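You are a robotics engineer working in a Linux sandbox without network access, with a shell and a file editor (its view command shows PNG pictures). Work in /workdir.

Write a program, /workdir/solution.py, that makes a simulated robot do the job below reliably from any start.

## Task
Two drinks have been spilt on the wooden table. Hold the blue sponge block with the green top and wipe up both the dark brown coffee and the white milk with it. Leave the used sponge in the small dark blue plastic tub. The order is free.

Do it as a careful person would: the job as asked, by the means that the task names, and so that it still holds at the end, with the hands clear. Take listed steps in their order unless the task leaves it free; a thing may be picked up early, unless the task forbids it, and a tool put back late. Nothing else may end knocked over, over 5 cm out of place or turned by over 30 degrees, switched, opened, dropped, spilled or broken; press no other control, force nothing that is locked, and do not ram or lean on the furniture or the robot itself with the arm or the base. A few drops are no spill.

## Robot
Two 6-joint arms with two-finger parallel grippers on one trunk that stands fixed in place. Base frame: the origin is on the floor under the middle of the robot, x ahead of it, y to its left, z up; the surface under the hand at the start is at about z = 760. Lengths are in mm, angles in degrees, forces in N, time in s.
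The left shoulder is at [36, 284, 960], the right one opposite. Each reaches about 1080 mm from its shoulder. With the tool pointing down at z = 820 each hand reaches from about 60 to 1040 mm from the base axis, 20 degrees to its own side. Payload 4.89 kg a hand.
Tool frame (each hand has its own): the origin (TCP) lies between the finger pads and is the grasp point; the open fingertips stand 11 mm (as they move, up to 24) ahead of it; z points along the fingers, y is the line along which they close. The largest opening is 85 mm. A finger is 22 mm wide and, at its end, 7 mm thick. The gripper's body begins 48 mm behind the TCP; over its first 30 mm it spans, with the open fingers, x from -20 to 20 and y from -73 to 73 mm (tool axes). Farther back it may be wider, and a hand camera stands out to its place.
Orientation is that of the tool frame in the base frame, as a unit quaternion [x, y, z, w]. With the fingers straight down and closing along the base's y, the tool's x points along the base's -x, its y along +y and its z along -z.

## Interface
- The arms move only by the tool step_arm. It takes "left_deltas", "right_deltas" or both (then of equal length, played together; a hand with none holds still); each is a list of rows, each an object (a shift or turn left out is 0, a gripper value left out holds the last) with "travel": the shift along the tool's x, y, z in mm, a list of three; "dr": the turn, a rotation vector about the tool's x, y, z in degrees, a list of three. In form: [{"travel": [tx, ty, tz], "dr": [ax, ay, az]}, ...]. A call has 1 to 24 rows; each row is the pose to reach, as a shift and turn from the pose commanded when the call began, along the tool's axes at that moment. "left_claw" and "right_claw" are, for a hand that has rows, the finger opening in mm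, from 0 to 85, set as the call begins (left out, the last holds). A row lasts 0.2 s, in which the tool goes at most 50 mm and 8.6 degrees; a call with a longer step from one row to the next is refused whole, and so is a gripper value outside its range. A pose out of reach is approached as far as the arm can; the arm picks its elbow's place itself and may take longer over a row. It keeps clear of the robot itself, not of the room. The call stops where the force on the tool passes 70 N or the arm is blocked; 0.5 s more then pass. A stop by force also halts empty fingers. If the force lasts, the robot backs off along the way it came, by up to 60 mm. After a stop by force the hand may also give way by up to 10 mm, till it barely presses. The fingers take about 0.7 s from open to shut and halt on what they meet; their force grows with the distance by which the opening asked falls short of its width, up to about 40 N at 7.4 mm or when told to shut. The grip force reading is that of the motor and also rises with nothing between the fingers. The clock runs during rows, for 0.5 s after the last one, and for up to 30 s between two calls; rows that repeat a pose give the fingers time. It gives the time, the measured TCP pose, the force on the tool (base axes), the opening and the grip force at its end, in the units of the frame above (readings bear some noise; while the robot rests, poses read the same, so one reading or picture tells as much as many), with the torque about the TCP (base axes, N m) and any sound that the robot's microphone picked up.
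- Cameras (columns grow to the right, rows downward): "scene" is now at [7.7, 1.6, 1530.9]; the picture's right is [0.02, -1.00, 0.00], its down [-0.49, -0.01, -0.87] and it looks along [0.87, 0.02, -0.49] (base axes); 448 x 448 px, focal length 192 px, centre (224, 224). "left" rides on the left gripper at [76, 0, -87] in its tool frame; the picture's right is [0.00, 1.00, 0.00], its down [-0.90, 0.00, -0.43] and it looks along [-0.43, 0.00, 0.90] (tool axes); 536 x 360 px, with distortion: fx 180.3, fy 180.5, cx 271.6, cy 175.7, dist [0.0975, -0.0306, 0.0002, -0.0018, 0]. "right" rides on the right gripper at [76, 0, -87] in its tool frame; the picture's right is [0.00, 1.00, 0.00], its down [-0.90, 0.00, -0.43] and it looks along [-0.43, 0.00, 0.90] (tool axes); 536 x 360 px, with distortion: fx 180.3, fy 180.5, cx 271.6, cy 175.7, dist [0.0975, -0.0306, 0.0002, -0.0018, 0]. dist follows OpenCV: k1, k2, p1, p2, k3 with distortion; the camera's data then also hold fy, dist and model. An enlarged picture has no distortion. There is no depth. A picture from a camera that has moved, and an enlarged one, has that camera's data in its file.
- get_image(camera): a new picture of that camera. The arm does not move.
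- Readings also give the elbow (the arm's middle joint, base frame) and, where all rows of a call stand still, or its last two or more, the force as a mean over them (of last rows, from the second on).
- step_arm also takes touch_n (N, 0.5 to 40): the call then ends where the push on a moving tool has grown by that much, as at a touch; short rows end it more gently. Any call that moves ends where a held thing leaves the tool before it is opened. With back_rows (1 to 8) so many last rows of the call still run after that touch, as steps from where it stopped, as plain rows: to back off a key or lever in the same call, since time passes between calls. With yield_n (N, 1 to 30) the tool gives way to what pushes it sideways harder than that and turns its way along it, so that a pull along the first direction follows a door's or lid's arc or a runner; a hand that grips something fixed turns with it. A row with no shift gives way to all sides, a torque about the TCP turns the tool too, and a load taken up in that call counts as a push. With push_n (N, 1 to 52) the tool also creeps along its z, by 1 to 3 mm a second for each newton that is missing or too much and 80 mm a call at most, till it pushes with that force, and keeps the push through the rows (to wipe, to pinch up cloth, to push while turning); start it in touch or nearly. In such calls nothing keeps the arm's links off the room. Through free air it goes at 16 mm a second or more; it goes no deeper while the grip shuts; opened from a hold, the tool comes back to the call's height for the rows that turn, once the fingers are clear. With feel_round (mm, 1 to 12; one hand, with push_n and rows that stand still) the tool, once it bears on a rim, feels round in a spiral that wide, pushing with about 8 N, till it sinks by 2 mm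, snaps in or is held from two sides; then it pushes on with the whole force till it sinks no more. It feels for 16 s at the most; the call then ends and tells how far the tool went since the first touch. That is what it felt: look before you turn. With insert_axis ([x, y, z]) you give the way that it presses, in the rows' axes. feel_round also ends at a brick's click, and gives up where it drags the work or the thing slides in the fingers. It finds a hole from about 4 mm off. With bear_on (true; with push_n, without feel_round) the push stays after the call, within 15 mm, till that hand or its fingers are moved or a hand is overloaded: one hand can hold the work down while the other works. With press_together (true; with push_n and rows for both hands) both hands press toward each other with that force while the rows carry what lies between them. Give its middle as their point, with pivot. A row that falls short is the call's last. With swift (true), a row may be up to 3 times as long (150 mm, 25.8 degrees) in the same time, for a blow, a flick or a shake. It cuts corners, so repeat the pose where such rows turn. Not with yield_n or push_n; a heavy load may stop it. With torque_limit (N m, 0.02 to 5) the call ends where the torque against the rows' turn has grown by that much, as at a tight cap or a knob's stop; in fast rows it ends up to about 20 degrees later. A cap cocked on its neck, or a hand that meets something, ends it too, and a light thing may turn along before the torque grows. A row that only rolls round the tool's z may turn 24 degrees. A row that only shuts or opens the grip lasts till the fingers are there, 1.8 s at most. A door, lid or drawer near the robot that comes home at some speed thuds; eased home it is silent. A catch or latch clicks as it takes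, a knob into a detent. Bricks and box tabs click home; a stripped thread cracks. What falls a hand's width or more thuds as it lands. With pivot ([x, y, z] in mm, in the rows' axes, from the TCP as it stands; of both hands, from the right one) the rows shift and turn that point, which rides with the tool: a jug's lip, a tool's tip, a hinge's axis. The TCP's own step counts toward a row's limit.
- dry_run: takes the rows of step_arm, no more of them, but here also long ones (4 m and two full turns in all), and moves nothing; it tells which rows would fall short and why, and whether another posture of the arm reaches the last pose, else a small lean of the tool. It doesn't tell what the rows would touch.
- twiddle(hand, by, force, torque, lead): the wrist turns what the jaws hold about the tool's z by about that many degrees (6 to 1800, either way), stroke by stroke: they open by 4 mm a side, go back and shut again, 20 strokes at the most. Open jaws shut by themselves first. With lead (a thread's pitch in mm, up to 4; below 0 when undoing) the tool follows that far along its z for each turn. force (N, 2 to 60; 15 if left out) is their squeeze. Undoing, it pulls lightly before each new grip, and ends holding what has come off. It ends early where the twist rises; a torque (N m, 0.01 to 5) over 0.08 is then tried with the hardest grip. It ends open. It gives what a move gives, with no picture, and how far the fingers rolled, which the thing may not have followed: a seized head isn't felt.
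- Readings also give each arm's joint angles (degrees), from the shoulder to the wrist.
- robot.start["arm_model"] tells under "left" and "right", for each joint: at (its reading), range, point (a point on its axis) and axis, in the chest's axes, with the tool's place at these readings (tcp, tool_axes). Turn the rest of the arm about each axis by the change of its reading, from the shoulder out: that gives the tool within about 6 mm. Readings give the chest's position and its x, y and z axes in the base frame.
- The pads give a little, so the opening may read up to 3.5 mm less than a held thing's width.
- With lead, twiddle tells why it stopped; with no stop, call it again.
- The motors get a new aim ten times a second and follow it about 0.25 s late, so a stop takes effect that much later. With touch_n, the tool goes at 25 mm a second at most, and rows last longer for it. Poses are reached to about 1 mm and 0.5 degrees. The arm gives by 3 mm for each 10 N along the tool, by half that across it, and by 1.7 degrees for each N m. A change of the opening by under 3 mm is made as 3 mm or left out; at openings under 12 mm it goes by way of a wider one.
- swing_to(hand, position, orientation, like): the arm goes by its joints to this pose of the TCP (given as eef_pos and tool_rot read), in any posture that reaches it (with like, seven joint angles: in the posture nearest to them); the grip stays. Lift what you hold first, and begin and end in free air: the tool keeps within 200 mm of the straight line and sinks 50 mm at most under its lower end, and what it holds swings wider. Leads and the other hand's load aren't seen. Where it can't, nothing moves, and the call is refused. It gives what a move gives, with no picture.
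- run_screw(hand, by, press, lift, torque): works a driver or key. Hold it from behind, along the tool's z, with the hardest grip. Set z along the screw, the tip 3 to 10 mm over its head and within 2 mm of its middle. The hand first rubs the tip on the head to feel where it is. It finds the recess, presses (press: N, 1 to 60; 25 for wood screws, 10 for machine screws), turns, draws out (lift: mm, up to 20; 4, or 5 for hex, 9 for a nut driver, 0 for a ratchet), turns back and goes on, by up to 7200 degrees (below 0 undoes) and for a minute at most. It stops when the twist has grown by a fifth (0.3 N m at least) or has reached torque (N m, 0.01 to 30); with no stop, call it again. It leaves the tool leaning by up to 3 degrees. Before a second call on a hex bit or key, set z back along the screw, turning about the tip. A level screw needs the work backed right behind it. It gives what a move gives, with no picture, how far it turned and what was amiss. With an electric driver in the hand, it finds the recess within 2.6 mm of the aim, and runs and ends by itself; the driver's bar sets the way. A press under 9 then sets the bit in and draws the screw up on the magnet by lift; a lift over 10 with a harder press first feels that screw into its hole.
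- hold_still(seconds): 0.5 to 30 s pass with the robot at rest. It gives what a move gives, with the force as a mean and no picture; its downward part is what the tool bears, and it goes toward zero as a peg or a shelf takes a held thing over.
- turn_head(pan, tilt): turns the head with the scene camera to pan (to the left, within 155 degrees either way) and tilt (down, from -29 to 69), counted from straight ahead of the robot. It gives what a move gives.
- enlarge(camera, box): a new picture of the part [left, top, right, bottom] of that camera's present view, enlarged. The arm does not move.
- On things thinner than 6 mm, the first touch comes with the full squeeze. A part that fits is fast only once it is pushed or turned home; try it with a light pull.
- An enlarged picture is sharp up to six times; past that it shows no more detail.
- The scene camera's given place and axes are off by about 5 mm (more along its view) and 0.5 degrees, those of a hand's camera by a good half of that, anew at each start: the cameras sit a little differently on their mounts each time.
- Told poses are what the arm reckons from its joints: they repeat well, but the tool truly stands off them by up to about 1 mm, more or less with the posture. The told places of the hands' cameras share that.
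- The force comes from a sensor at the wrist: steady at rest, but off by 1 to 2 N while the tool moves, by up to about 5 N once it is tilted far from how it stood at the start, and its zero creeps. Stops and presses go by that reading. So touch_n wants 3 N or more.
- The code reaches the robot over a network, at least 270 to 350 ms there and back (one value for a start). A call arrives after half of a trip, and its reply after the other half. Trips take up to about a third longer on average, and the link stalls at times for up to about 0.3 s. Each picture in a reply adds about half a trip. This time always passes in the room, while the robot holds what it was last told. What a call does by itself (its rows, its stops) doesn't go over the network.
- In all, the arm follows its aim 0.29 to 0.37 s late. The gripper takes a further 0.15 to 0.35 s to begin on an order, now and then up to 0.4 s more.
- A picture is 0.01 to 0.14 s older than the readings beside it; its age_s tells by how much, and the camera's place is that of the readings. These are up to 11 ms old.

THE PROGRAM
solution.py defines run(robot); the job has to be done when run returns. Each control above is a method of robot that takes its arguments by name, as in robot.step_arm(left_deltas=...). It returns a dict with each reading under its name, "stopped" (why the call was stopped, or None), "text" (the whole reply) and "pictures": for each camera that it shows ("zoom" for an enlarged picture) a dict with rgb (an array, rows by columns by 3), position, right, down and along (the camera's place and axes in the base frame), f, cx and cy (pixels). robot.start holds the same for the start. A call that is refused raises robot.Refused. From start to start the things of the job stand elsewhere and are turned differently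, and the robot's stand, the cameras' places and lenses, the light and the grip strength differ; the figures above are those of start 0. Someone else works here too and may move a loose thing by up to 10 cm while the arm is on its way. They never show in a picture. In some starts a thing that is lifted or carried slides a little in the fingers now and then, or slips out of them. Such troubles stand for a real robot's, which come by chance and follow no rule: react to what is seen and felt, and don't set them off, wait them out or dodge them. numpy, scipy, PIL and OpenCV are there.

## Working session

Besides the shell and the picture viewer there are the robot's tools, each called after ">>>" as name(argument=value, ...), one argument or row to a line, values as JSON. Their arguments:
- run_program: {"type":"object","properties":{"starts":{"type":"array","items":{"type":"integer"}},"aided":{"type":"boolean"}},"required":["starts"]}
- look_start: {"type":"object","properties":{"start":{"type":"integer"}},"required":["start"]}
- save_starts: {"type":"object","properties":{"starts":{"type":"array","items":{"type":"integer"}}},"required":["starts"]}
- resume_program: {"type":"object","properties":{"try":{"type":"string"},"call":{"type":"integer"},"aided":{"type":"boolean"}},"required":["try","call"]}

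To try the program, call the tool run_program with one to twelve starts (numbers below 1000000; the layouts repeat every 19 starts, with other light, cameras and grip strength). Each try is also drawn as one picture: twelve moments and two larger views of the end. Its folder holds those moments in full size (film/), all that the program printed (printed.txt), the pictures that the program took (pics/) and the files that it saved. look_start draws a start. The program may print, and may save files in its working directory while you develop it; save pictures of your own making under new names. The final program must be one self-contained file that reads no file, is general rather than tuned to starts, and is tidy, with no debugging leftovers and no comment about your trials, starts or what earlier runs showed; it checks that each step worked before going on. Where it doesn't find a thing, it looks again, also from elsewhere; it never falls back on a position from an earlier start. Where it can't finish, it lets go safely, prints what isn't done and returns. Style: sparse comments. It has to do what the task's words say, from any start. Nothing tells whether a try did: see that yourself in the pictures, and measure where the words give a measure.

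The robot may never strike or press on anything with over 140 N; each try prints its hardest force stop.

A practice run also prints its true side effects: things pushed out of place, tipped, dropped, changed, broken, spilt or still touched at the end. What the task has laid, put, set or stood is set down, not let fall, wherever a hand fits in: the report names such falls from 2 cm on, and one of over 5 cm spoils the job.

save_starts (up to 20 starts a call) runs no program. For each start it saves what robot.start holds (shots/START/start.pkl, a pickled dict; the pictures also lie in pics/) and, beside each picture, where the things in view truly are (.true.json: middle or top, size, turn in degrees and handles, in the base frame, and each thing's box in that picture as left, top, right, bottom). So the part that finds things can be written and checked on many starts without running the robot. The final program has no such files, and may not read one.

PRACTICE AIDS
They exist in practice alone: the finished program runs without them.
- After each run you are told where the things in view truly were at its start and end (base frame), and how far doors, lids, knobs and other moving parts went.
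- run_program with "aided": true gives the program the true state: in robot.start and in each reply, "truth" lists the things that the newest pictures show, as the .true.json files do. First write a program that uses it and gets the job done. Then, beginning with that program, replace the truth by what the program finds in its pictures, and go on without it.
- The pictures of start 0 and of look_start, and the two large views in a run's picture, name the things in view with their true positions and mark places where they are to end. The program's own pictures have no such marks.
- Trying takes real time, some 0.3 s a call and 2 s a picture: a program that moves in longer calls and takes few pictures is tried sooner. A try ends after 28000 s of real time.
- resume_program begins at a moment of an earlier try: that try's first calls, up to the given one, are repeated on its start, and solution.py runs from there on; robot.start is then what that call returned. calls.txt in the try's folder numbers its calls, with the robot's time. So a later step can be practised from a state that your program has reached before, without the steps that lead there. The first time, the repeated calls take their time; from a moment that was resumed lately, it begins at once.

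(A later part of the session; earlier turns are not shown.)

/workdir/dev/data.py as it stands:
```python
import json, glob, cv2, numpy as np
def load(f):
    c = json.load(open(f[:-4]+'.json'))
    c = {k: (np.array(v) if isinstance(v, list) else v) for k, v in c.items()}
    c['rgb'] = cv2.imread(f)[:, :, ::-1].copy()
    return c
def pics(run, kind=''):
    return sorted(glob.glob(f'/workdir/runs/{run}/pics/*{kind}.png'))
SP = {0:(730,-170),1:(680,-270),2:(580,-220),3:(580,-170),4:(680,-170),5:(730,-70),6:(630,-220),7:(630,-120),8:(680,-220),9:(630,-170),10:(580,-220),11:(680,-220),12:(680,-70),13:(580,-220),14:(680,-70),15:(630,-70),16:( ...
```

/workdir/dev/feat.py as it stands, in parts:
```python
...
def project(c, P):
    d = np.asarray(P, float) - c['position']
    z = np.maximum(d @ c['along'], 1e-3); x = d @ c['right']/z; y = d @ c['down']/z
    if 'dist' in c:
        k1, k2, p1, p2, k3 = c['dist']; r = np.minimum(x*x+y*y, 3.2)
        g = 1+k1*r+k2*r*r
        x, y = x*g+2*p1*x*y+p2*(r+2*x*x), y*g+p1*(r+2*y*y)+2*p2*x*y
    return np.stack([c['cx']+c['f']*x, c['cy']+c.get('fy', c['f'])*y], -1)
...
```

```bash
cd /workdir/dev; cat > stats.py <<'EOF'
from feat import *
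import collections
np.set_printoptions(precision=2, suppress=True, linewidth=150)
S = collections.defaultdict(list)
def samp(name, c, P):
    g = np.log(cv2.GaussianBlur(c['rgb'].astype(np.float32), (0, 0), 1)+6)
    u = project(c, P).round().astype(int)
    if not (0 <= u[0] < g.shape[1] and 0 <= u[1] < g.shape[0]): return
    v = g[u[1], u[0]]; S[name].append([v[0]-v[1], v[0]-v[2], v[1]-v[2], np.exp(v.mean())-6])
for s in range(39):
    sx, sy = SP[s % 19]
    c = load(f'/workdir/shots/{s}/pics/000_scene.png')
    for n, P in dict(green=(0,0,792), coffee=(0,165,760), milk=(0,355,760), wood=(-90,300,760), sheen=(0,-90,760), tub=(212,330,800)).items():
        samp('scene '+n, c, np.array(P)+[sx, sy, 0])
    c = load(f'/workdir/shots/{s}/pics/000_right.png')
    for n, P in dict(green=(0,0,792), coffee=(-5,165,760), milk=(0,355,760), wood=(-90,300,760)).items():
        samp('right '+n, c, np.array(P)+[sx, sy, 0])
    g = np.log(c['rgb'][335:350, 240:300].mean((0,1))+6); S['right gripper'].append([g[0]-g[1], g[0]-g[2], g[1]-g[2], np.exp(g.mean())-6])
for s in range(1, 13):
    sx, sy = SP[s]; f = pics(f'005_start{s}')
    samp('zoom blue', load(f[4]), np.array([sx-30, sy, 772]))
    samp('zoom tub wall', load(f[4]), np.array([sx+212, sy+320, 800]))
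    samp('zoom tub in', load(f[4]), np.array([sx+328, sy+320, 830]))
    samp('hand blue', load(f[10]), np.array([sx, sy+45, 772]))
    samp('hand blue low', load(f[11]), np.array([sx, sy+45, 772]))
    samp('hand green low', load(f[11]), np.array([sx, sy, 792]))
    samp('hand green far', load(f[12]), np.array([sx, sy-35, 792]))
    samp('hand tub wall', load(f[9]), np.array([sx+212, sy+320, 800]))
    samp('hand tub in', load(f[9]), np.array([sx+325, sy+320, 800]))
    samp('hand tub wall2', load(f[-5]), np.array([sx+212, sy+390, 810]))
    samp('hand tub in2', load(f[-4]), np.array([sx+270, sy+420, 820]))
for k, v in S.items():
    v = np.array(v); print(f'{k:16s}', len(v), 'rg', np.percentile(v[:,0],[0,10,50,90,100]), 'rb', np.percentile(v[:,1],[0,10,50,90,100]), 'gb', np.percentile(v[:,2],[0,50,100]), 'l', np.percentile(v[:,3],[0,50,100]).round())
EOF
python3 stats.py; cd ..; for i in 19 20 21 30 38; do head -c 100 shots/$i/pics/000_scene.true.json; echo; done
```

```text
scene green      39 rg [-0.51 -0.5  -0.43 -0.37 -0.32] rb [-0.28 -0.21 -0.11 -0.03  0.11] gb [0.22 0.32 0.45] l [45. 68. 97.]
scene coffee     39 rg [0.13 0.23 0.51 0.67 0.72] rb [0.25 0.36 1.   1.44 1.65] gb [0.08 0.49 0.93] l [16. 31. 90.]
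scene milk       39 rg [-0.06 -0.02  0.03  0.15  0.34] rb [-0.05 -0.03  0.06  0.28  0.76] gb [-0.03  0.04  0.42] l [ 56. 173. 226.]
scene wood       39 rg [0.3  0.32 0.38 0.44 0.49] rb [0.62 0.7  0.84 1.   1.04] gb [0.32 0.47 0.62] l [34. 47. 66.]
scene sheen      39 rg [0.05 0.1  0.16 0.27 0.31] rb [0.07 0.16 0.27 0.47 0.55] gb [0.   0.12 0.28] l [ 73.  99. 143.]
scene tub        39 rg [-0.35 -0.31 -0.22 -0.11  0.05] rb [-0.65 -0.49 -0.33 -0.19  0.13] gb [-0.29 -0.13  0.09] l [12. 19. 31.]
right green      39 rg [-0.63 -0.61 -0.54 -0.49 -0.45] rb [-0.33 -0.27 -0.18 -0.06 -0.01] gb [0.29 0.36 0.48] l [ 60.  78. 126.]
right coffee     39 rg [0.59 0.61 0.69 0.83 0.86] rb [1.04 1.16 1.4  1.69 1.96] gb [0.45 0.69 1.1 ] l [16. 23. 36.]
right milk       39 rg [-0.07 -0.04 -0.    0.02  0.12] rb [-0.11 -0.07  0.    0.05  0.23] gb [-0.05  0.    0.11] l [144. 223. 255.]
right wood       39 rg [0.15 0.26 0.34 0.42 0.45] rb [0.17 0.49 0.76 0.93 1.01] gb [0.02 0.41 0.57] l [ 40.  61. 120.]
right gripper    39 rg [-0.08 -0.05  0.    0.05  0.08] rb [-0.09 -0.07  0.04  0.13  0.18] gb [-0.04  0.04  0.12] l [26. 39. 58.]
zoom blue        12 rg [-0.44 -0.28 -0.26 -0.11  0.25] rb [-0.61 -0.6  -0.5  -0.26  0.4 ] gb [-0.34 -0.27  0.19] l [ 65.  90. 113.]
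zoom tub wall    12 rg [-0.35 -0.35 -0.32 -0.22 -0.19] rb [-0.58 -0.58 -0.55 -0.37 -0.35] gb [-0.24 -0.22 -0.15] l [21. 34. 42.]
zoom tub in      12 rg [-0.44 -0.43 -0.41 -0.34 -0.31] rb [-0.71 -0.7  -0.67 -0.55 -0.51] gb [-0.29 -0.26 -0.2 ] l [32. 45. 49.]
hand blue        12 rg [-0.32 -0.3  -0.26 -0.16 -0.16] rb [-0.69 -0.68 -0.59 -0.45 -0.45] gb [-0.38 -0.34 -0.26] l [37. 61. 83.]
hand blue low    12 rg [-0.34 -0.32 -0.28 -0.15 -0.12] rb [-0.72 -0.7  -0.62 -0.42 -0.4 ] gb [-0.39 -0.34 -0.25] l [28. 51. 77.]
hand green low   12 rg [-0.4  -0.39 -0.35 -0.29 -0.27] rb [-0.09 -0.07 -0.01  0.07  0.12] gb [0.29 0.34 0.4 ] l [ 73.  87. 108.]
hand green far   12 rg [-0.24 -0.23 -0.2  -0.1   0.33] rb [-0.04 -0.03  0.02  0.15  0.9 ] gb [0.2  0.22 0.57] l [ 83. 117. 134.]
hand tub wall    12 rg [-0.17 -0.15 -0.13 -0.08 -0.07] rb [-0.27 -0.27 -0.22 -0.16 -0.15] gb [-0.14 -0.1  -0.07] l [29. 33. 41.]
hand tub in      12 rg [-0.46 -0.46 -0.43 -0.36 -0.34] rb [-0.71 -0.71 -0.65 -0.55 -0.53] gb [-0.28 -0.22 -0.19] l [27. 33. 43.]
hand tub wall2   12 rg [-0.4  -0.38 -0.26 -0.15 -0.08] rb [-0.55 -0.5   0.03  0.16  0.21] gb [-0.26  0.28  0.51] l [30. 46. 72.]
hand tub in2     12 rg [-0.52 -0.51 -0.5  -0.41 -0.38] rb [-0.81 -0.8  -0.77 -0.67 -0.64] gb [-0.3  -0.27 -0.21] l [21. 26. 31.]
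{"time_s": 0.0, "things": [{"name": "sponge", "centre": [730.0, -170.0, 776.0], "corners": [[760.0, 
{"time_s": 0.0, "things": [{"name": "sponge", "centre": [680.0, -270.0, 776.0], "corners": [[710.0, 
{"time_s": 0.0, "things": [{"name": "sponge", "centre": [580.0, -220.0, 776.0], "corners": [[610.0, 
{"time_s": 0.0, "things": [{"name": "sponge", "centre": [680.0, -220.0, 776.0], "corners": [[710.0, 
{"time_s": 0.0, "things": [{"name": "sponge", "centre": [730.0, -170.0, 776.0], "corners": [[760.0, 
```

```bash
cd /workdir/dev; cat > vision.py <<'EOF'
"""Wipe up the coffee and the milk with the sponge, then leave the sponge in the tub."""
from collections import namedtuple
from itertools import product

import cv2
import numpy as np
from scipy.spatial.transform import Rotation

TABLE = 760.0
AREA = (300, 1200, -750, 750)
SPONGE, SCOURER = (90.0, 60.0, 32.0), 7.0
TUB_RIM, TUB_FOOT, TUB_HEIGHT = (215.0, 127.0), (195.0, 107.0), 91.0
GREEN, BLUE = 0, 1
PIXEL = 2.0

Shape = namedtuple('Shape', 'parts size')
Thing = namedtuple('Thing', 'xy yaw shape match')


# ---------------------------------------------------------------- shapes

def heading(yaw):
    return np.array([np.cos(np.radians(yaw)), np.sin(np.radians(yaw))])


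def placed(points, xy, yaw):
    out = np.array(points, float)
    out[:, :2] = out[:, :1] * heading(yaw) + out[:, 1:2] * heading(yaw + 90) + xy
    return out


def rounded(size, radius, z):
    points = []
    for k, signs in enumerate([(1, 1), (-1, 1), (-1, -1), (1, -1)]):
        corner = (np.array(size[:2]) / 2 - radius) * signs
        points += [[*(corner + radius * heading(90 * k + a)), z] for a in (0, 30, 60, 90)]
    return np.array(points)


def sponge_shape(angles):
    """The sponge resting on one of its faces, its longer level side along x."""
    turn = Rotation.from_euler('xyz', angles, degrees=True)
    size = np.abs(turn.apply(SPONGE))
    top = SPONGE[2] / 2
    layers = [(GREEN, top - SCOURER, top - 1), (BLUE, 1 - top, top - SCOURER)]
    return Shape([(colour, turn.apply(np.vstack([rounded(SPONGE, 8, z) for z in zs])) + [0, 0, size[2] / 2])
                  for colour, *zs in layers], size)


SPONGE_SHAPES = [sponge_shape(a) for a in ([0, 0, 0], [180, 0, 0], [90, 0, 0], [0, 90, 90])]
TUB_SHAPE = Shape([(BLUE, np.vstack([rounded(TUB_FOOT, 14, 1), rounded(TUB_RIM, 16, TUB_HEIGHT)]))],
                  np.array([*TUB_RIM, TUB_HEIGHT]))


# ---------------------------------------------------------------- seeing

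def disc(radius):
    return cv2.getStructuringElement(cv2.MORPH_ELLIPSE, (2 * int(radius) + 1,) * 2)


def opened(mask, radius):
    return cv2.morphologyEx(mask.astype(np.uint8), cv2.MORPH_OPEN, disc(radius))


def grown(mask, radius):
    return cv2.distanceTransform((mask == 0).astype(np.uint8), cv2.DIST_L2, 5) <= radius


def blobs(mask, least):
    count, labels, stats, _ = cv2.connectedComponentsWithStats(mask.astype(np.uint8))
    return [labels == k for k in range(1, count) if stats[k, cv2.CC_STAT_AREA] >= least]


def slope(image):
    return np.hypot(*np.gradient(image))


class Colours:
    """Log colour ratios of a picture; they hardly change with exposure or shade."""

    def __init__(self, rgb):
        self.log = np.log(cv2.GaussianBlur(rgb.astype(np.float32), (0, 0), 0.9) + 6)
        self.red = self.log[..., 0] - self.log[..., 1]
        self.yellow = self.log[..., 1] - self.log[..., 2]
        self.light = self.log.mean(-1)
        self.wood = (self.red > 0.17) & (self.yellow > 0.12)
        self.wood_light = np.median(self.light[self.wood]) if self.wood.any() else 4.0
        self.green = (self.red < -0.1) & (self.yellow > 0.1)
        self.blue = (self.red + self.yellow < -0.2) & (self.yellow < 0)
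        self.black = (self.light < self.wood_light) & (self.red < 0.14) & ~self.green & ~self.blue


class View(Colours):
    def __init__(self, picture):
        self.eye = np.array(picture['position'], float)
        self.focal = picture['f']
        lens = np.array([[picture['f'], 0, picture['cx'] - 0.5],
                         [0, picture.get('fy', picture['f']), picture['cy'] - 0.5], [0, 0, 1]])
        self.matrix = lens @ np.array([picture['right'], picture['down'], picture['along']], float)
        self.rgb = np.ascontiguousarray(picture['rgb'])
        if picture.get('dist') is not None:
            self.rgb = cv2.undistort(self.rgb, lens, np.array(picture['dist'], float))
        super().__init__(self.rgb)

    def project(self, points):
        p = (np.asarray(points, float) - self.eye) @ self.matrix.T
        return p[..., :2] / np.maximum(p[..., 2:], 10)

    def locate(self, mask, z):
        rows, columns = np.nonzero(mask)
        ray = np.linalg.solve(self.matrix, [columns.mean(), rows.mean(), 1])
        return (self.eye + ray * (z - self.eye[2]) / min(ray[2], -1e-3))[:2]


class TopView(Colours):
    """The table's plane seen from straight above; rows run along x, columns along y."""

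    def __init__(self, view, area):
        self.origin = np.array([area[0], area[2]], float)
        x, y = np.meshgrid(np.arange(*area[:2], PIXEL), np.arange(*area[2:], PIXEL), indexing='ij')
        self.xy = np.stack([x, y], -1)
        uv = view.project(np.stack([x, y, np.full(x.shape, TABLE)], -1)).astype(np.float32)
        self.rgb = cv2.remap(view.rgb, uv[..., 0], uv[..., 1], cv2.INTER_LINEAR)
        super().__init__(self.rgb)

    def mask(self, points):
        mask = np.zeros(self.red.shape, np.uint8)
        cells = np.round((points[:, :2] - self.origin) / PIXEL)[:, ::-1].astype(np.int32)
        return cv2.fillConvexPoly(mask, cv2.convexHull(cells), 1) > 0


def in_area(xy):
    return AREA[0] < xy[0] < AREA[1] and AREA[2] < xy[1] < AREA[3]


def agreement(view, weights, shape, pose):
    """Summed weights under the shape's coloured silhouette, and the most they could be."""
    parts = [(colour, placed(points, pose[:2], pose[2]) + [0, 0, TABLE]) for colour, points in shape.parts]
    parts.sort(key=lambda part: -np.linalg.norm(part[1].mean(0) - view.eye))
    outlines = [view.project(points) for _, points in parts]
    corners, size = np.vstack(outlines), view.red.shape[::-1]
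    low = np.clip(np.floor(corners.min(0)), 0, size).astype(int)
    high = np.clip(np.ceil(corners.max(0)) + 1, 0, size).astype(int)
    if np.any(high <= low):
        return 0.0, 0.0
    canvas = np.zeros((high - low)[::-1], np.uint8)
    for (colour, _), outline in zip(parts, outlines):
        hull = cv2.convexHull(np.round((outline - low) * 16).astype(np.int32))
        cv2.fillConvexPoly(canvas, hull, colour + 1, shift=4)
    under = np.concatenate([weights[colour][low[1]:high[1], low[0]:high[0]][canvas == colour + 1]
                            for colour, _ in parts])
    return float(under.sum()), float(np.abs(under).sum())


def fit(view, weights, shape, blob):
    """Place the shape over the blob; its match is 1 where it explains all of it and no more."""
    def score(pose):
        return agreement(view, weights, shape, pose)[0]

    def refine(pose):
        best = score(pose)
        for step in (16, 8, 4, 2, 1, 0.5):
            while True:
                trials = [pose + sign * step * axis for axis in np.eye(3) for sign in (1, -1)]
                scores = [score(trial) for trial in trials]
                if max(scores) <= best:
                    break
                best, pose = max(scores), trials[int(np.argmax(scores))]
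        return pose

    xy = view.locate(blob, TABLE + 0.6 * shape.size[2])
    starts = sorted((np.r_[xy, yaw] for yaw in range(0, 360, 20)), key=score)[-4:]
    pose = max(map(refine, starts), key=score)
    total, most = agreement(view, weights, shape, pose)
    return Thing(pose[:2], pose[2] % 180, shape, total / max(most, blob.sum()))


def pixels_per_mm(view, xy):
    return view.focal / np.linalg.norm(np.r_[xy, TABLE] - view.eye)


def find_sponge(view):
    blue = view.blue & (view.light > view.wood_light - 0.4)
    rest = np.where(view.black, 0.0, -1.0)
    weights = {GREEN: np.where(view.green, 1.0, np.where(view.blue, -0.3, rest)),
               BLUE: np.where(view.blue, 1.0, np.where(view.green, -0.3, rest))}
    found = []
    for green in blobs(view.green, 15):
        xy = view.locate(green, TABLE + SPONGE[2])
        scale = pixels_per_mm(view, xy)
        if not in_area(xy) or not 150 < green.sum() / scale ** 2 < 30000:
            continue
        near = grown(green, 3) | blue & grown(green, 70 * scale)
        blob = next(b for b in blobs(near, 1) if (b & green).any()) & (blue | view.green)
        usual = fit(view, weights, SPONGE_SHAPES[0], blob)
        found.append(usual._replace(match=usual.match + 0.05))
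        if usual.match < 0.8:
            found += [fit(view, weights, shape, blob) for shape in SPONGE_SHAPES[1:]]
    return max((t for t in found if t.match > 0.45), key=lambda t: t.match, default=None)


def find_tub(view):
    navy = view.blue & (view.light < view.wood_light + 0.25)
    weights = {BLUE: np.where(navy, 1.0, np.where(view.black | view.blue | view.green, 0.0, -1.0))}
    found = []
    for blob in blobs(cv2.morphologyEx(opened(navy, 1), cv2.MORPH_CLOSE, disc(3)), 150):
        xy = view.locate(blob, TABLE + TUB_HEIGHT / 2)
        if in_area(xy) and blob.sum() / pixels_per_mm(view, xy) ** 2 > 8000:
            found.append(fit(view, weights, TUB_SHAPE, blob))
    return max((t for t in found if t.match > 0.6), key=lambda t: t.match, default=None)


def wetness(top, drink):
    return 2 * top.red if drink == 'coffee' else top.log[..., 2]


def find_puddle(top, drink):
    """Mask of the sharpest-edged patch of the drink's colour that lies on the wood."""
    if not top.wood.any():
        return None
    value = wetness(top, drink)
    edge = slope(value)
    base = np.median(value[top.wood])
    best, puddle = 0.05, None
    for level in base + (np.arange(0.1, 0.7, 0.1) if drink == 'coffee' else np.arange(0.7, 2.2, 0.2)):
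        contours, _ = cv2.findContours(opened(value > level, 2), cv2.RETR_EXTERNAL, cv2.CHAIN_APPROX_NONE)
        for contour in contours:
            area = cv2.contourArea(contour)
            sides = cv2.minAreaRect(contour)[1]
            sharpness = np.percentile(edge[contour[:, 0, 1], contour[:, 0, 0]], 30)
            if not 600 < area * PIXEL ** 2 < 40000 or min(sides) * PIXEL < 25 or sharpness <= best:
                continue
            inside = cv2.drawContours(np.zeros(value.shape, np.uint8), [contour], -1, 1, -1) > 0
            ring = grown(inside, 8) & ~grown(inside, 3)
            contrast = np.median(top.light[inside]) - np.median(top.light[ring])
            red = np.median(top.red[inside])
            if drink == 'coffee':
                fits = contrast < -0.2 and red > np.median(top.red[top.wood]) + 0.15
                on_wood = top.red[ring] > 0
            else:
                # Paper is white too, but it has straight sides.
                fits = contrast > 0.3 and abs(red) < 0.2 and area < 0.85 * sides[0] * sides[1]
                on_wood = top.red[ring] > red + 0.05
            if fits and on_wood.mean() > 0.75:
                best, puddle = sharpness, inside
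    return puddle
EOF
cat > t1.py <<'EOF'
from data import *
from vision import *
import time
np.set_printoptions(precision=1, suppress=True)
def e(t, xy):
    return 'None' if t is None else f'{t.xy-xy} y{t.yaw-90:5.1f} m{t.match:.2f} h{t.shape.size[2]:.0f}'
for s in range(1, 13):
    f = pics(f'005_start{s}'); sp = np.array(SP[s]); tb = sp+[270, 320]
    t0 = time.time(); v = View(load(f[4])); top = TopView(v, AREA)
    out = [e(find_sponge(v), sp), e(find_tub(v), tb)]
    for vv in (v, View(load(f[8]))):
        top = TopView(vv, AREA)
        for d in ('coffee', 'milk'):
            m = find_puddle(top, d)
            out.append('None' if m is None else f'{top.xy[m].mean(0)-sp} {m.sum()*4}')
    print(s, *out, f'{time.time()-t0:.1f}s', sep=' | ')
print()
for s in range(1, 13):
    f = pics(f'005_start{s}'); sp = np.array(SP[s]); tb = sp+[270, 320]
    print(s, *[e(find_sponge(View(load(f[k]))), sp) for k in (10, 11, 12)], *[e(find_tub(View(load(f[k]))), tb) for k in (9, -5, -4)], sep=' | ')
EOF
python3 t1.py
```

```text
1 | [-7.2  5.7] y -0.5 m0.97 h32 | [-17.2   5.7] y  0.0 m0.89 h91 | [ 11.2 173.2] 3972 | [  7.1 370.9] 5076 | [ 19.5 166.3] 3808 | [ 22.4 364.8] 4960 | 0.4s
2 | [-3.6 10.7] y  0.0 m0.97 h32 | [-3.8  6. ] y -2.0 m0.87 h91 | [ 19.7 178.3] 3916 | [ 18.1 375.8] 5232 | [ 14.6 170.4] 3788 | [ 18.6 368.2] 5052 | 0.3s
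3 | [-2.3 -1.7] y  0.0 m0.87 h32 | [ 2.6 -1.4] y -2.0 m0.88 h91 | [ 19.  168.3] 4164 | [ 17.1 369.1] 5388 | [ 17.4 175. ] 4040 | [ 20.4 374.1] 5180 | 0.3s
4 | [-3.6  0.2] y  0.5 m1.00 h32 | [-2.2 -0.6] y  0.0 m0.91 h91 | [ 18.2 169.6] 3960 | [ 17.2 370. ] 5424 | [ 17.5 169.1] 4140 | [ 19.9 372.1] 5280 | 0.3s
5 | [  9.2 -11.4] y -0.5 m0.92 h32 | [  8.3 -11.2] y  0.0 m0.90 h91 | [ 28.3 157.9] 4388 | [ 26.7 358.2] 5272 | [ 14.5 164.6] 4056 | [ 17.4 367.1] 5288 | 0.3s
6 | [-17.2  -0.1] y  1.0 m0.98 h32 | [-17.2  -3.6] y -3.0 m0.92 h91 | [  5.5 168.8] 4020 | [  5.6 368.2] 5376 | [ 20.1 164.5] 3988 | [ 24.6 365.7] 5256 | 0.3s
7 | [-2.5  1.7] y  0.0 m0.89 h32 | [-1.8  2.3] y  0.0 m0.92 h91 | [ 18.3 171.2] 3948 | [ 16.3 370.6] 5336 | [ 22.  170.7] 4044 | [ 26.5 371.4] 5184 | 0.3s
8 | [14.2 -1.2] y  0.0 m0.96 h32 | [14.1 -0.1] y -2.0 m0.93 h91 | [ 34.6 168.3] 4184 | [ 30.9 368. ] 5320 | [ 19.1 166.5] 4148 | [ 22.3 367.8] 5168 | 0.3s
9 | [-2.6 -2. ] y -1.0 m0.90 h32 | [ 3.9 -2.2] y -2.5 m0.87 h91 | [ 18.8 167.5] 4184 | [ 19.3 369.5] 5512 | [ 18.1 169.1] 4024 | [ 22.3 370.9] 5340 | 0.3s
10 | [ 0.9 -4.9] y  0.0 m0.97 h32 | [ 1.7 -5. ] y -1.5 m0.98 h91 | [ 22.4 165.5] 4128 | [ 21.2 365.4] 5304 | [ 20.6 168.3] 3784 | [ 24.  369.6] 5244 | 0.5s
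11 | [-3.3 -7.9] y  0.0 m1.02 h32 | [  4.1 -10.6] y  0.0 m0.98 h91 | [ 20.  161.1] 4252 | [ 20.8 362. ] 5308 | [ 15.8 168.2] 4148 | [ 20.2 371.6] 5288 | 0.3s
12 | [-0.7  0. ] y -2.0 m1.00 h32 | [ 3.  -0.4] y  0.5 m0.91 h91 | [ 19.5 168.6] 4312 | [ 18.2 369.2] 5220 | [ 16.4 168.4] 3904 | [ 20.3 369.6] 5256 | 0.3s

1 | [-2.1 -4.2] y -0.5 m1.01 h32 | [-1.9 -2.8] y  0.0 m1.02 h32 | [-2.6 -2. ] y -1.0 m1.01 h32 | [ 4.5 -3.4] y -1.0 m0.92 h91 | [ 3.6 -3.4] y  0.0 m0.60 h91 | [ 6.2 -4. ] y  0.0 m0.88 h91
2 | [-2.1  4.1] y  0.0 m1.03 h32 | [-2.   4.4] y -1.5 m0.99 h32 | [-12.7  16.6] y-80.0 m0.46 h32 | [-0. -1.] y -0.5 m0.87 h91 | None | [2.5 4.6] y -2.0 m0.78 h91
3 | [5.6 1.2] y  0.0 m1.04 h32 | [5.7 2.4] y  0.5 m1.03 h32 | [5.9 2.9] y  1.0 m1.01 h32 | [3.9 4.6] y  0.0 m0.91 h91 | None | [3.8 5.2] y  0.5 m0.87 h91
4 | [0.6 1.8] y  0.5 m0.96 h32 | [3.5 1.9] y  0.0 m0.95 h32 | [-7.7 14. ] y-85.5 m0.63 h32 | [1.4 0.9] y  0.5 m0.99 h91 | [-7.9  0.4] y -0.5 m0.60 h91 | [0.1 1.2] y  0.0 m0.98 h91
5 | [-4.6  2.7] y  0.5 m1.01 h32 | [-5.2  2.6] y  0.5 m1.00 h32 | [-5.4  3.2] y  1.0 m0.96 h32 | [ 0.3 -3.3] y  0.0 m0.94 h91 | None | [ 3.1 -5.8] y  0.0 m0.78 h91
6 | [-4.4 -4.7] y  1.5 m0.97 h32 | [-3.  -3.9] y -2.0 m0.95 h32 | [-14.2  11. ] y-89.0 m0.58 h32 | [ 6.9 -4.4] y  0.0 m1.00 h91 | [-2.9 -3.4] y -7.0 m0.76 h91 | [ 3.5 -4.3] y  0.0 m1.00 h91
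7 | [-0.3 -4.4] y -0.5 m1.05 h32 | [-0.6 -4.3] y  0.0 m1.05 h32 | [ 0.3 -3. ] y -0.5 m1.04 h32 | [ 5.7 -0.1] y  0.0 m0.98 h91 | [5.  1.1] y  1.0 m0.67 h91 | [5.  0.3] y  0.0 m0.99 h91
8 | [-0.9 -1.2] y  0.0 m0.99 h32 | [-0.8  0.1] y  0.0 m0.99 h32 | [-9.9 11.2] y-80.5 m0.57 h32 | [ 2.4 -2.3] y  0.0 m0.98 h91 | None | [ 2.7 -3.4] y  0.5 m0.96 h91
9 | [0.  2.3] y  0.0 m1.02 h32 | [-0.4  2.5] y  1.5 m1.00 h32 | [0.7 3.7] y -1.0 m1.05 h32 | [3.1 0.4] y  0.0 m0.99 h91 | [-11.1   6.1] y-21.0 m0.64 h91 | [0.8 1.6] y  0.0 m0.98 h91
10 | [ 0.2 -5.5] y -0.5 m0.97 h32 | [ 0.5 -4.6] y -1.0 m0.99 h32 | [-1.3 -5.1] y  0.5 m1.05 h32 | [ 5.9 -0.7] y  1.0 m0.99 h91 | [-0.9 -1.3] y  4.0 m0.75 h91 | [ 3.7 -2. ] y  0.5 m1.00 h91
11 | [-1.7  2.1] y  0.0 m0.95 h32 | [-2.9  2.3] y  1.0 m0.94 h32 | [-10.4  14.7] y-84.0 m0.62 h32 | [0.5 0.2] y  0.0 m1.00 h91 | [-13.9   6. ] y-20.0 m0.65 h91 | [-2.1  0. ] y  0.0 m0.99 h91
12 | [-1.9 -0.4] y  0.0 m1.05 h32 | [-1.9 -0.6] y  1.0 m1.05 h32 | [-0.7 -0.2] y -0.5 m1.04 h32 | [ 1.1 -1.9] y  0.0 m0.94 h91 | None | [ 2.4 -1.2] y  0.5 m0.92 h91
```

```bash
cd /workdir && ls -la . dev runs | head -80 && cat dev/base.py && cat dev/vision.py
```

```text
.:
total 11856
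drwxr-xr-x  7 agent agent    4096 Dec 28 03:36 .
drwxr-xr-x 22 root  root     4096 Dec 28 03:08 ..
drwxr-xr-x  2 agent agent    4096 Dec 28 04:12 dev
-rw-r--r--  1 agent agent 2592826 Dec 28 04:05 m.png
-rw-r--r--  1 agent agent 2219982 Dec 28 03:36 m2.png
-rw-r--r--  1 agent agent 4104044 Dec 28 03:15 m_right.png
-rw-r--r--  1 agent agent 3178517 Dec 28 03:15 m_scene.png
drwxr-xr-x  2 agent agent    4096 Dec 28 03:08 pics
drwxr-xr-x 18 agent agent    4096 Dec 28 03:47 runs
drwxr-xr-x 41 agent agent    4096 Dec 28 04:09 shots
-rw-r--r--  1 agent agent    4393 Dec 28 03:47 solution.py
drwxr-xr-x  3 agent agent    4096 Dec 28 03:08 start0

dev:
total 44
drwxr-xr-x 2 agent agent  4096 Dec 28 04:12 .
drwxr-xr-x 7 agent agent  4096 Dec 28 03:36 ..
-rw-r--r-- 1 agent agent  3153 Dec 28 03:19 base.py
-rw-r--r-- 1 agent agent   582 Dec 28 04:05 data.py
-rw-r--r-- 1 agent agent  1311 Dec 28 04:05 feat.py
-rw-r--r-- 1 agent agent   672 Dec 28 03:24 mont.py
-rw-r--r-- 1 agent agent  2153 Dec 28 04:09 stats.py
-rw-r--r-- 1 agent agent   968 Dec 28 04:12 t1.py
-rw-r--r-- 1 agent agent 10611 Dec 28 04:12 vision.py

runs:
total 72
drwxr-xr-x 18 agent agent 4096 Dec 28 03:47 .
drwxr-xr-x  7 agent agent 4096 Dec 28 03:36 ..
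drwxr-xr-x  4 agent agent 4096 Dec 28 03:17 002_start0
drwxr-xr-x  4 agent agent 4096 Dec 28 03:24 003_start0
drwxr-xr-x  4 agent agent 4096 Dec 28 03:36 004_start0
drwxr-xr-x  4 agent agent 4096 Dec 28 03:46 005_start1
drwxr-xr-x  4 agent agent 4096 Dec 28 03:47 005_start10
drwxr-xr-x  4 agent agent 4096 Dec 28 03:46 005_start11
drwxr-xr-x  4 agent agent 4096 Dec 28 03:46 005_start12
drwxr-xr-x  4 agent agent 4096 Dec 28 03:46 005_start2
drwxr-xr-x  4 agent agent 4096 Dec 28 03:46 005_start3
drwxr-xr-x  4 agent agent 4096 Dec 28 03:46 005_start4
drwxr-xr-x  4 agent agent 4096 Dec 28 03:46 005_start5
drwxr-xr-x  4 agent agent 4096 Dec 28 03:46 005_start6
drwxr-xr-x  4 agent agent 4096 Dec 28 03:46 005_start7
drwxr-xr-x  4 agent agent 4096 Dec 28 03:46 005_start8
drwxr-xr-x  4 agent agent 4096 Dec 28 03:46 005_start9
drwxr-xr-x  4 agent agent 4096 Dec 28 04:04 006_start1
import numpy as np, json, cv2
from scipy.spatial.transform import Rotation as Rot, Slerp

def tool(yaw, lean=0.0):
    return Rot.from_euler('ZYX', [yaw, -lean, 180], degrees=True)

class Kin:
    def __init__(s, start, side):
        m = start['arm_model'][side]
        s.idx = [i for i, a in enumerate(m['axis']) if np.linalg.norm(a) > .5]
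        s.at = np.array(m['at'])[s.idx]; s.rng = np.array(m['range'])[s.idx]
        C = np.array(start['chest axes']).T; c = np.array(start['chest position'])
        s.pt = np.array(m['point'])[s.idx] @ C.T + c
        s.ax = np.array(m['axis'])[s.idx] @ C.T
        s.ax /= np.linalg.norm(s.ax, axis=1)[:, None]
        s.tcp = C @ np.array(m['tcp']) + c
        s.R = Rot.from_matrix(C @ np.array(m['tool_axes']).T).as_matrix()
    def fk(s, q):
        Rs = Rot.from_rotvec(s.ax*np.radians(q - s.at)[:, None]).as_matrix()
        R = np.eye(3); t = np.zeros(3); P = []; A = []
        for Ri, p, a in zip(Rs, s.pt, s.ax):
            P.append(R @ p + t); A.append(R @ a)
            t = t + R @ (p - Ri @ p); R = R @ Ri
        return R @ s.tcp + t, R @ s.R, np.array(P), np.array(A)
    def ik(s, p, R, q):
        q = q.copy(); R = R.as_matrix()
        for _ in range(60):
            p1, R1, P, A = s.fk(q)
            e = np.r_[(p - p1)/300, Rot.from_matrix(R @ R1.T).as_rotvec()]
            if np.abs(e).max() < 1e-3: return q
            J = np.vstack([np.cross(A, p1 - P).T/300, A.T])
            d = np.degrees(np.linalg.solve(J.T @ J + 1e-4*np.eye(6), J.T @ e))
            q += d*min(1, 20/np.abs(d).max())
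            q[2] = max(q[2], 2)
        return None

class Arm:
    def __init__(s, robot, side):
        s.robot, s.side = robot, side
        s.take(robot.start)
    def take(s, r):
        s.r = r; h = s.side
        s.p = np.array(r[h+'_eef_pos'], float); s.R = Rot.from_quat(r[h+'_tool_rot'])
        s.F = np.array(r[h+'_wrist_force']); s.M=np.array(r[h+'_moment']); s.open = r[h+'_opening']; s.gf = r[h+'_grasp_force']
    def path(s, poses, step=45, turn=8, claw=None, tag='', **kw):
        pts = []; p0, R0 = s.p, s.R
        for p1, R1 in poses:
            p1 = np.array(p1, float); w = (R0.inv()*R1).as_rotvec()
            n = int(max(1, np.ceil(np.linalg.norm(p1-p0)/step), np.ceil(np.degrees(np.linalg.norm(w))/turn)))
            pts += [(p0+(p1-p0)*k/n, R0*Rot.from_rotvec(w*k/n)) for k in range(1, n+1)]
            p0, R0 = p1, R1
        while pts:
            now, pts = pts[:20], pts[20:]
            rows = [dict(travel=s.R.inv().apply(p-s.p).tolist(), dr=(s.R.inv()*R).as_rotvec(degrees=True).tolist()) for p, R in now]
            a = {s.side+'_deltas': rows}
            if claw is not None: a[s.side+'_claw'] = claw
            r = s.robot.step_arm(**a, **kw); s.take(r)
            extra = {k: v for k, v in r.items() if k not in s.robot.start and k not in ('truth',)}
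            print(tag, 't', r['t'], s.side, s.p, 'F', s.F, 'M', s.M, 'open', s.open, s.gf, 'q', r[s.side+'_joint angles'], r['stopped'], extra)
            if r['stopped']: break
        return r
    def go(s, p, R=None, **kw):
        return s.path([(p, s.R if R is None else R)], **kw)
"""Wipe up the coffee and the milk with the sponge, then leave the sponge in the tub."""
from collections import namedtuple
from itertools import product

import cv2
import numpy as np
from scipy.spatial.transform import Rotation

TABLE = 760.0
AREA = (300, 1200, -750, 750)
SPONGE, SCOURER = (90.0, 60.0, 32.0), 7.0
TUB_RIM, TUB_FOOT, TUB_HEIGHT = (215.0, 127.0), (195.0, 107.0), 91.0
GREEN, BLUE = 0, 1
PIXEL = 2.0

Shape = namedtuple('Shape', 'parts size')
Thing = namedtuple('Thing', 'xy yaw shape match')


# ---------------------------------------------------------------- shapes

def heading(yaw):
    return np.array([np.cos(np.radians(yaw)), np.sin(np.radians(yaw))])


def placed(points, xy, yaw):
    out = np.array(points, float)
    out[:, :2] = out[:, :1] * heading(yaw) + out[:, 1:2] * heading(yaw + 90) + xy
    return out


def rounded(size, radius, z):
    points = []
    for k, signs in enumerate([(1, 1), (-1, 1), (-1, -1), (1, -1)]):
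        corner = (np.array(size[:2]) / 2 - radius) * signs
        points += [[*(corner + radius * heading(90 * k + a)), z] for a in (0, 30, 60, 90)]
    return np.array(points)


def sponge_shape(angles):
    """The sponge resting on one of its faces, its longer level side along x."""
    turn = Rotation.from_euler('xyz', angles, degrees=True)
    size = np.abs(turn.apply(SPONGE))
    top = SPONGE[2] / 2
    layers = [(GREEN, top - SCOURER, top - 1), (BLUE, 1 - top, top - SCOURER)]
    return Shape([(colour, turn.apply(np.vstack([rounded(SPONGE, 8, z) for z in zs])) + [0, 0, size[2] / 2])
                  for colour, *zs in layers], size)


SPONGE_SHAPES = [sponge_shape(a) for a in ([0, 0, 0], [180, 0, 0], [90, 0, 0], [0, 90, 90])]
TUB_SHAPE = Shape([(BLUE, np.vstack([rounded(TUB_FOOT, 14, 1), rounded(TUB_RIM, 16, TUB_HEIGHT)]))],
                  np.array([*TUB_RIM, TUB_HEIGHT]))


# ---------------------------------------------------------------- seeing

def disc(radius):
    return cv2.getStructuringElement(cv2.MORPH_ELLIPSE, (2 * int(radius) + 1,) * 2)


def opened(mask, radius):
    return cv2.morphologyEx(mask.astype(np.uint8), cv2.MORPH_OPEN, disc(radius))


def grown(mask, radius):
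    return cv2.distanceTransform((mask == 0).astype(np.uint8), cv2.DIST_L2, 5) <= radius


def blobs(mask, least):
    count, labels, stats, _ = cv2.connectedComponentsWithStats(mask.astype(np.uint8))
    return [labels == k for k in range(1, count) if stats[k, cv2.CC_STAT_AREA] >= least]


def slope(image):
    return np.hypot(*np.gradient(image))


class Colours:
    """Log colour ratios of a picture; they hardly change with exposure or shade."""

    def __init__(self, rgb):
        self.log = np.log(cv2.GaussianBlur(rgb.astype(np.float32), (0, 0), 0.9) + 6)
        self.red = self.log[..., 0] - self.log[..., 1]
        self.yellow = self.log[..., 1] - self.log[..., 2]
        self.light = self.log.mean(-1)
        self.wood = (self.red > 0.17) & (self.yellow > 0.12)
        self.wood_light = np.median(self.light[self.wood]) if self.wood.any() else 4.0
        self.green = (self.red < -0.1) & (self.yellow > 0.1)
        self.blue = (self.red + self.yellow < -0.2) & (self.yellow < 0)
        self.black = (self.light < self.wood_light) & (self.red < 0.14) & ~self.green & ~self.blue


class View(Colours):
    def __init__(self, picture):
        self.eye = np.array(picture['position'], float)
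        self.focal = picture['f']
        lens = np.array([[picture['f'], 0, picture['cx'] - 0.5],
                         [0, picture.get('fy', picture['f']), picture['cy'] - 0.5], [0, 0, 1]])
        self.matrix = lens @ np.array([picture['right'], picture['down'], picture['along']], float)
        self.rgb = np.ascontiguousarray(picture['rgb'])
        if picture.get('dist') is not None:
            self.rgb = cv2.undistort(self.rgb, lens, np.array(picture['dist'], float))
        super().__init__(self.rgb)

    def project(self, points):
        p = (np.asarray(points, float) - self.eye) @ self.matrix.T
        return p[..., :2] / np.maximum(p[..., 2:], 10)

    def locate(self, mask, z):
        ray = np.linalg.solve(self.matrix, [columns.mean(), rows.mean(), 1])
        return (self.eye + ray * (z - self.eye[2]) / min(ray[2], -1e-3))[:2]


class TopView(Colours):
    """The table's plane seen from straight above; rows run along x, columns along y."""

    def __init__(self, view, area):
        self.origin = np.array([area[0], area[2]], float)
        x, y = np.meshgrid(np.arange(*area[:2], PIXEL), np.arange(*area[2:], PIXEL), indexing='ij')
        self.xy = np.stack([x, y], -1)
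        uv = view.project(np.stack([x, y, np.full(x.shape, TABLE)], -1)).astype(np.float32)
        self.rgb = cv2.remap(view.rgb, uv[..., 0], uv[..., 1], cv2.INTER_LINEAR)
        super().__init__(self.rgb)

    def mask(self, points):
        mask = np.zeros(self.red.shape, np.uint8)
        cells = np.round((points[:, :2] - self.origin) / PIXEL)[:, ::-1].astype(np.int32)
        return cv2.fillConvexPoly(mask, cv2.convexHull(cells), 1) > 0


def in_area(xy):
    return AREA[0] < xy[0] < AREA[1] and AREA[2] < xy[1] < AREA[3]


def agreement(view, weights, shape, pose):
    """Summed weights under the shape's coloured silhouette, and the most they could be."""
    parts = [(colour, placed(points, pose[:2], pose[2]) + [0, 0, TABLE]) for colour, points in shape.parts]
    parts.sort(key=lambda part: -np.linalg.norm(part[1].mean(0) - view.eye))
    outlines = [view.project(points) for _, points in parts]
    corners, size = np.vstack(outlines), view.red.shape[::-1]
    low = np.clip(np.floor(corners.min(0)), 0, size).astype(int)
    high = np.clip(np.ceil(corners.max(0)) + 1, 0, size).astype(int)
    if np.any(high <= low):
        return 0.0, 0.0
    canvas = np.zeros((high - low)[::-1], np.uint8)
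    for (colour, _), outline in zip(parts, outlines):
        hull = cv2.convexHull(np.round((outline - low) * 16).astype(np.int32))
        cv2.fillConvexPoly(canvas, hull, colour + 1, shift=4)
    under = np.concatenate([weights[colour][low[1]:high[1], low[0]:high[0]][canvas == colour + 1]
                            for colour, _ in parts])
    return float(under.sum()), float(np.abs(under).sum())


def fit(view, weights, shape, blob):
    """Place the shape over the blob; its match is 1 where it explains all of it and no more."""
    def score(pose):
        return agreement(view, weights, shape, pose)[0]

    def refine(pose):
        best = score(pose)
        for step in (16, 8, 4, 2, 1, 0.5):
            while True:
                trials = [pose + sign * step * axis for axis in np.eye(3) for sign in (1, -1)]
                scores = [score(trial) for trial in trials]
                if max(scores) <= best:
                    break
                best, pose = max(scores), trials[int(np.argmax(scores))]
        return pose

    xy = view.locate(blob, TABLE + 0.6 * shape.size[2])
    starts = sorted((np.r_[xy, yaw] for yaw in range(0, 360, 20)), key=score)[-4:]
    pose = max(map(refine, starts), key=score)
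    total, most = agreement(view, weights, shape, pose)
    return Thing(pose[:2], pose[2] % 180, shape, total / max(most, blob.sum()))


def pixels_per_mm(view, xy):
    return view.focal / np.linalg.norm(np.r_[xy, TABLE] - view.eye)


def find_sponge(view):
    blue = view.blue & (view.light > view.wood_light - 0.4)
    rest = np.where(view.black, 0.0, -1.0)
    weights = {GREEN: np.where(view.green, 1.0, np.where(view.blue, -0.3, rest)),
               BLUE: np.where(view.blue, 1.0, np.where(view.green, -0.3, rest))}
    found = []
    for green in blobs(view.green, 15):
        xy = view.locate(green, TABLE + SPONGE[2])
        scale = pixels_per_mm(view, xy)
        if not in_area(xy) or not 150 < green.sum() / scale ** 2 < 30000:
            continue
        near = grown(green, 3) | blue & grown(green, 70 * scale)
        blob = next(b for b in blobs(near, 1) if (b & green).any()) & (blue | view.green)
        usual = fit(view, weights, SPONGE_SHAPES[0], blob)
        found.append(usual._replace(match=usual.match + 0.05))
        if usual.match < 0.8:
            found += [fit(view, weights, shape, blob) for shape in SPONGE_SHAPES[1:]]
    return max((t for t in found if t.match > 0.45), key=lambda t: t.match, default=None)


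def find_tub(view):
    navy = view.blue & (view.light < view.wood_light + 0.25)
    weights = {BLUE: np.where(navy, 1.0, np.where(view.black | view.blue | view.green, 0.0, -1.0))}
    found = []
    for blob in blobs(cv2.morphologyEx(opened(navy, 1), cv2.MORPH_CLOSE, disc(3)), 150):
        xy = view.locate(blob, TABLE + TUB_HEIGHT / 2)
        if in_area(xy) and blob.sum() / pixels_per_mm(view, xy) ** 2 > 8000:
            found.append(fit(view, weights, TUB_SHAPE, blob))
    return max((t for t in found if t.match > 0.6), key=lambda t: t.match, default=None)


def wetness(top, drink):
    return 2 * top.red if drink == 'coffee' else top.log[..., 2]


def find_puddle(top, drink):
    """Mask of the sharpest-edged patch of the drink's colour that lies on the wood."""
    if not top.wood.any():
        return None
    value = wetness(top, drink)
    edge = slope(value)
    base = np.median(value[top.wood])
    best, puddle = 0.05, None
    for level in base + (np.arange(0.1, 0.7, 0.1) if drink == 'coffee' else np.arange(0.7, 2.2, 0.2)):
        contours, _ = cv2.findContours(opened(value > level, 2), cv2.RETR_EXTERNAL, cv2.CHAIN_APPROX_NONE)
        for contour in contours:
            area = cv2.contourArea(contour)
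            sides = cv2.minAreaRect(contour)[1]
            sharpness = np.percentile(edge[contour[:, 0, 1], contour[:, 0, 0]], 30)
            if not 600 < area * PIXEL ** 2 < 40000 or min(sides) * PIXEL < 25 or sharpness <= best:
                continue
            inside = cv2.drawContours(np.zeros(value.shape, np.uint8), [contour], -1, 1, -1) > 0
            ring = grown(inside, 8) & ~grown(inside, 3)
            contrast = np.median(top.light[inside]) - np.median(top.light[ring])
            red = np.median(top.red[inside])
            if drink == 'coffee':
                fits = contrast < -0.2 and red > np.median(top.red[top.wood]) + 0.15
                on_wood = top.red[ring] > 0
            else:
                # Paper is white too, but it has straight sides.
                fits = contrast > 0.3 and abs(red) < 0.2 and area < 0.85 * sides[0] * sides[1]
                on_wood = top.red[ring] > red + 0.05
            if fits and on_wood.mean() > 0.75:
                best, puddle = sharpness, inside
    return puddle
```

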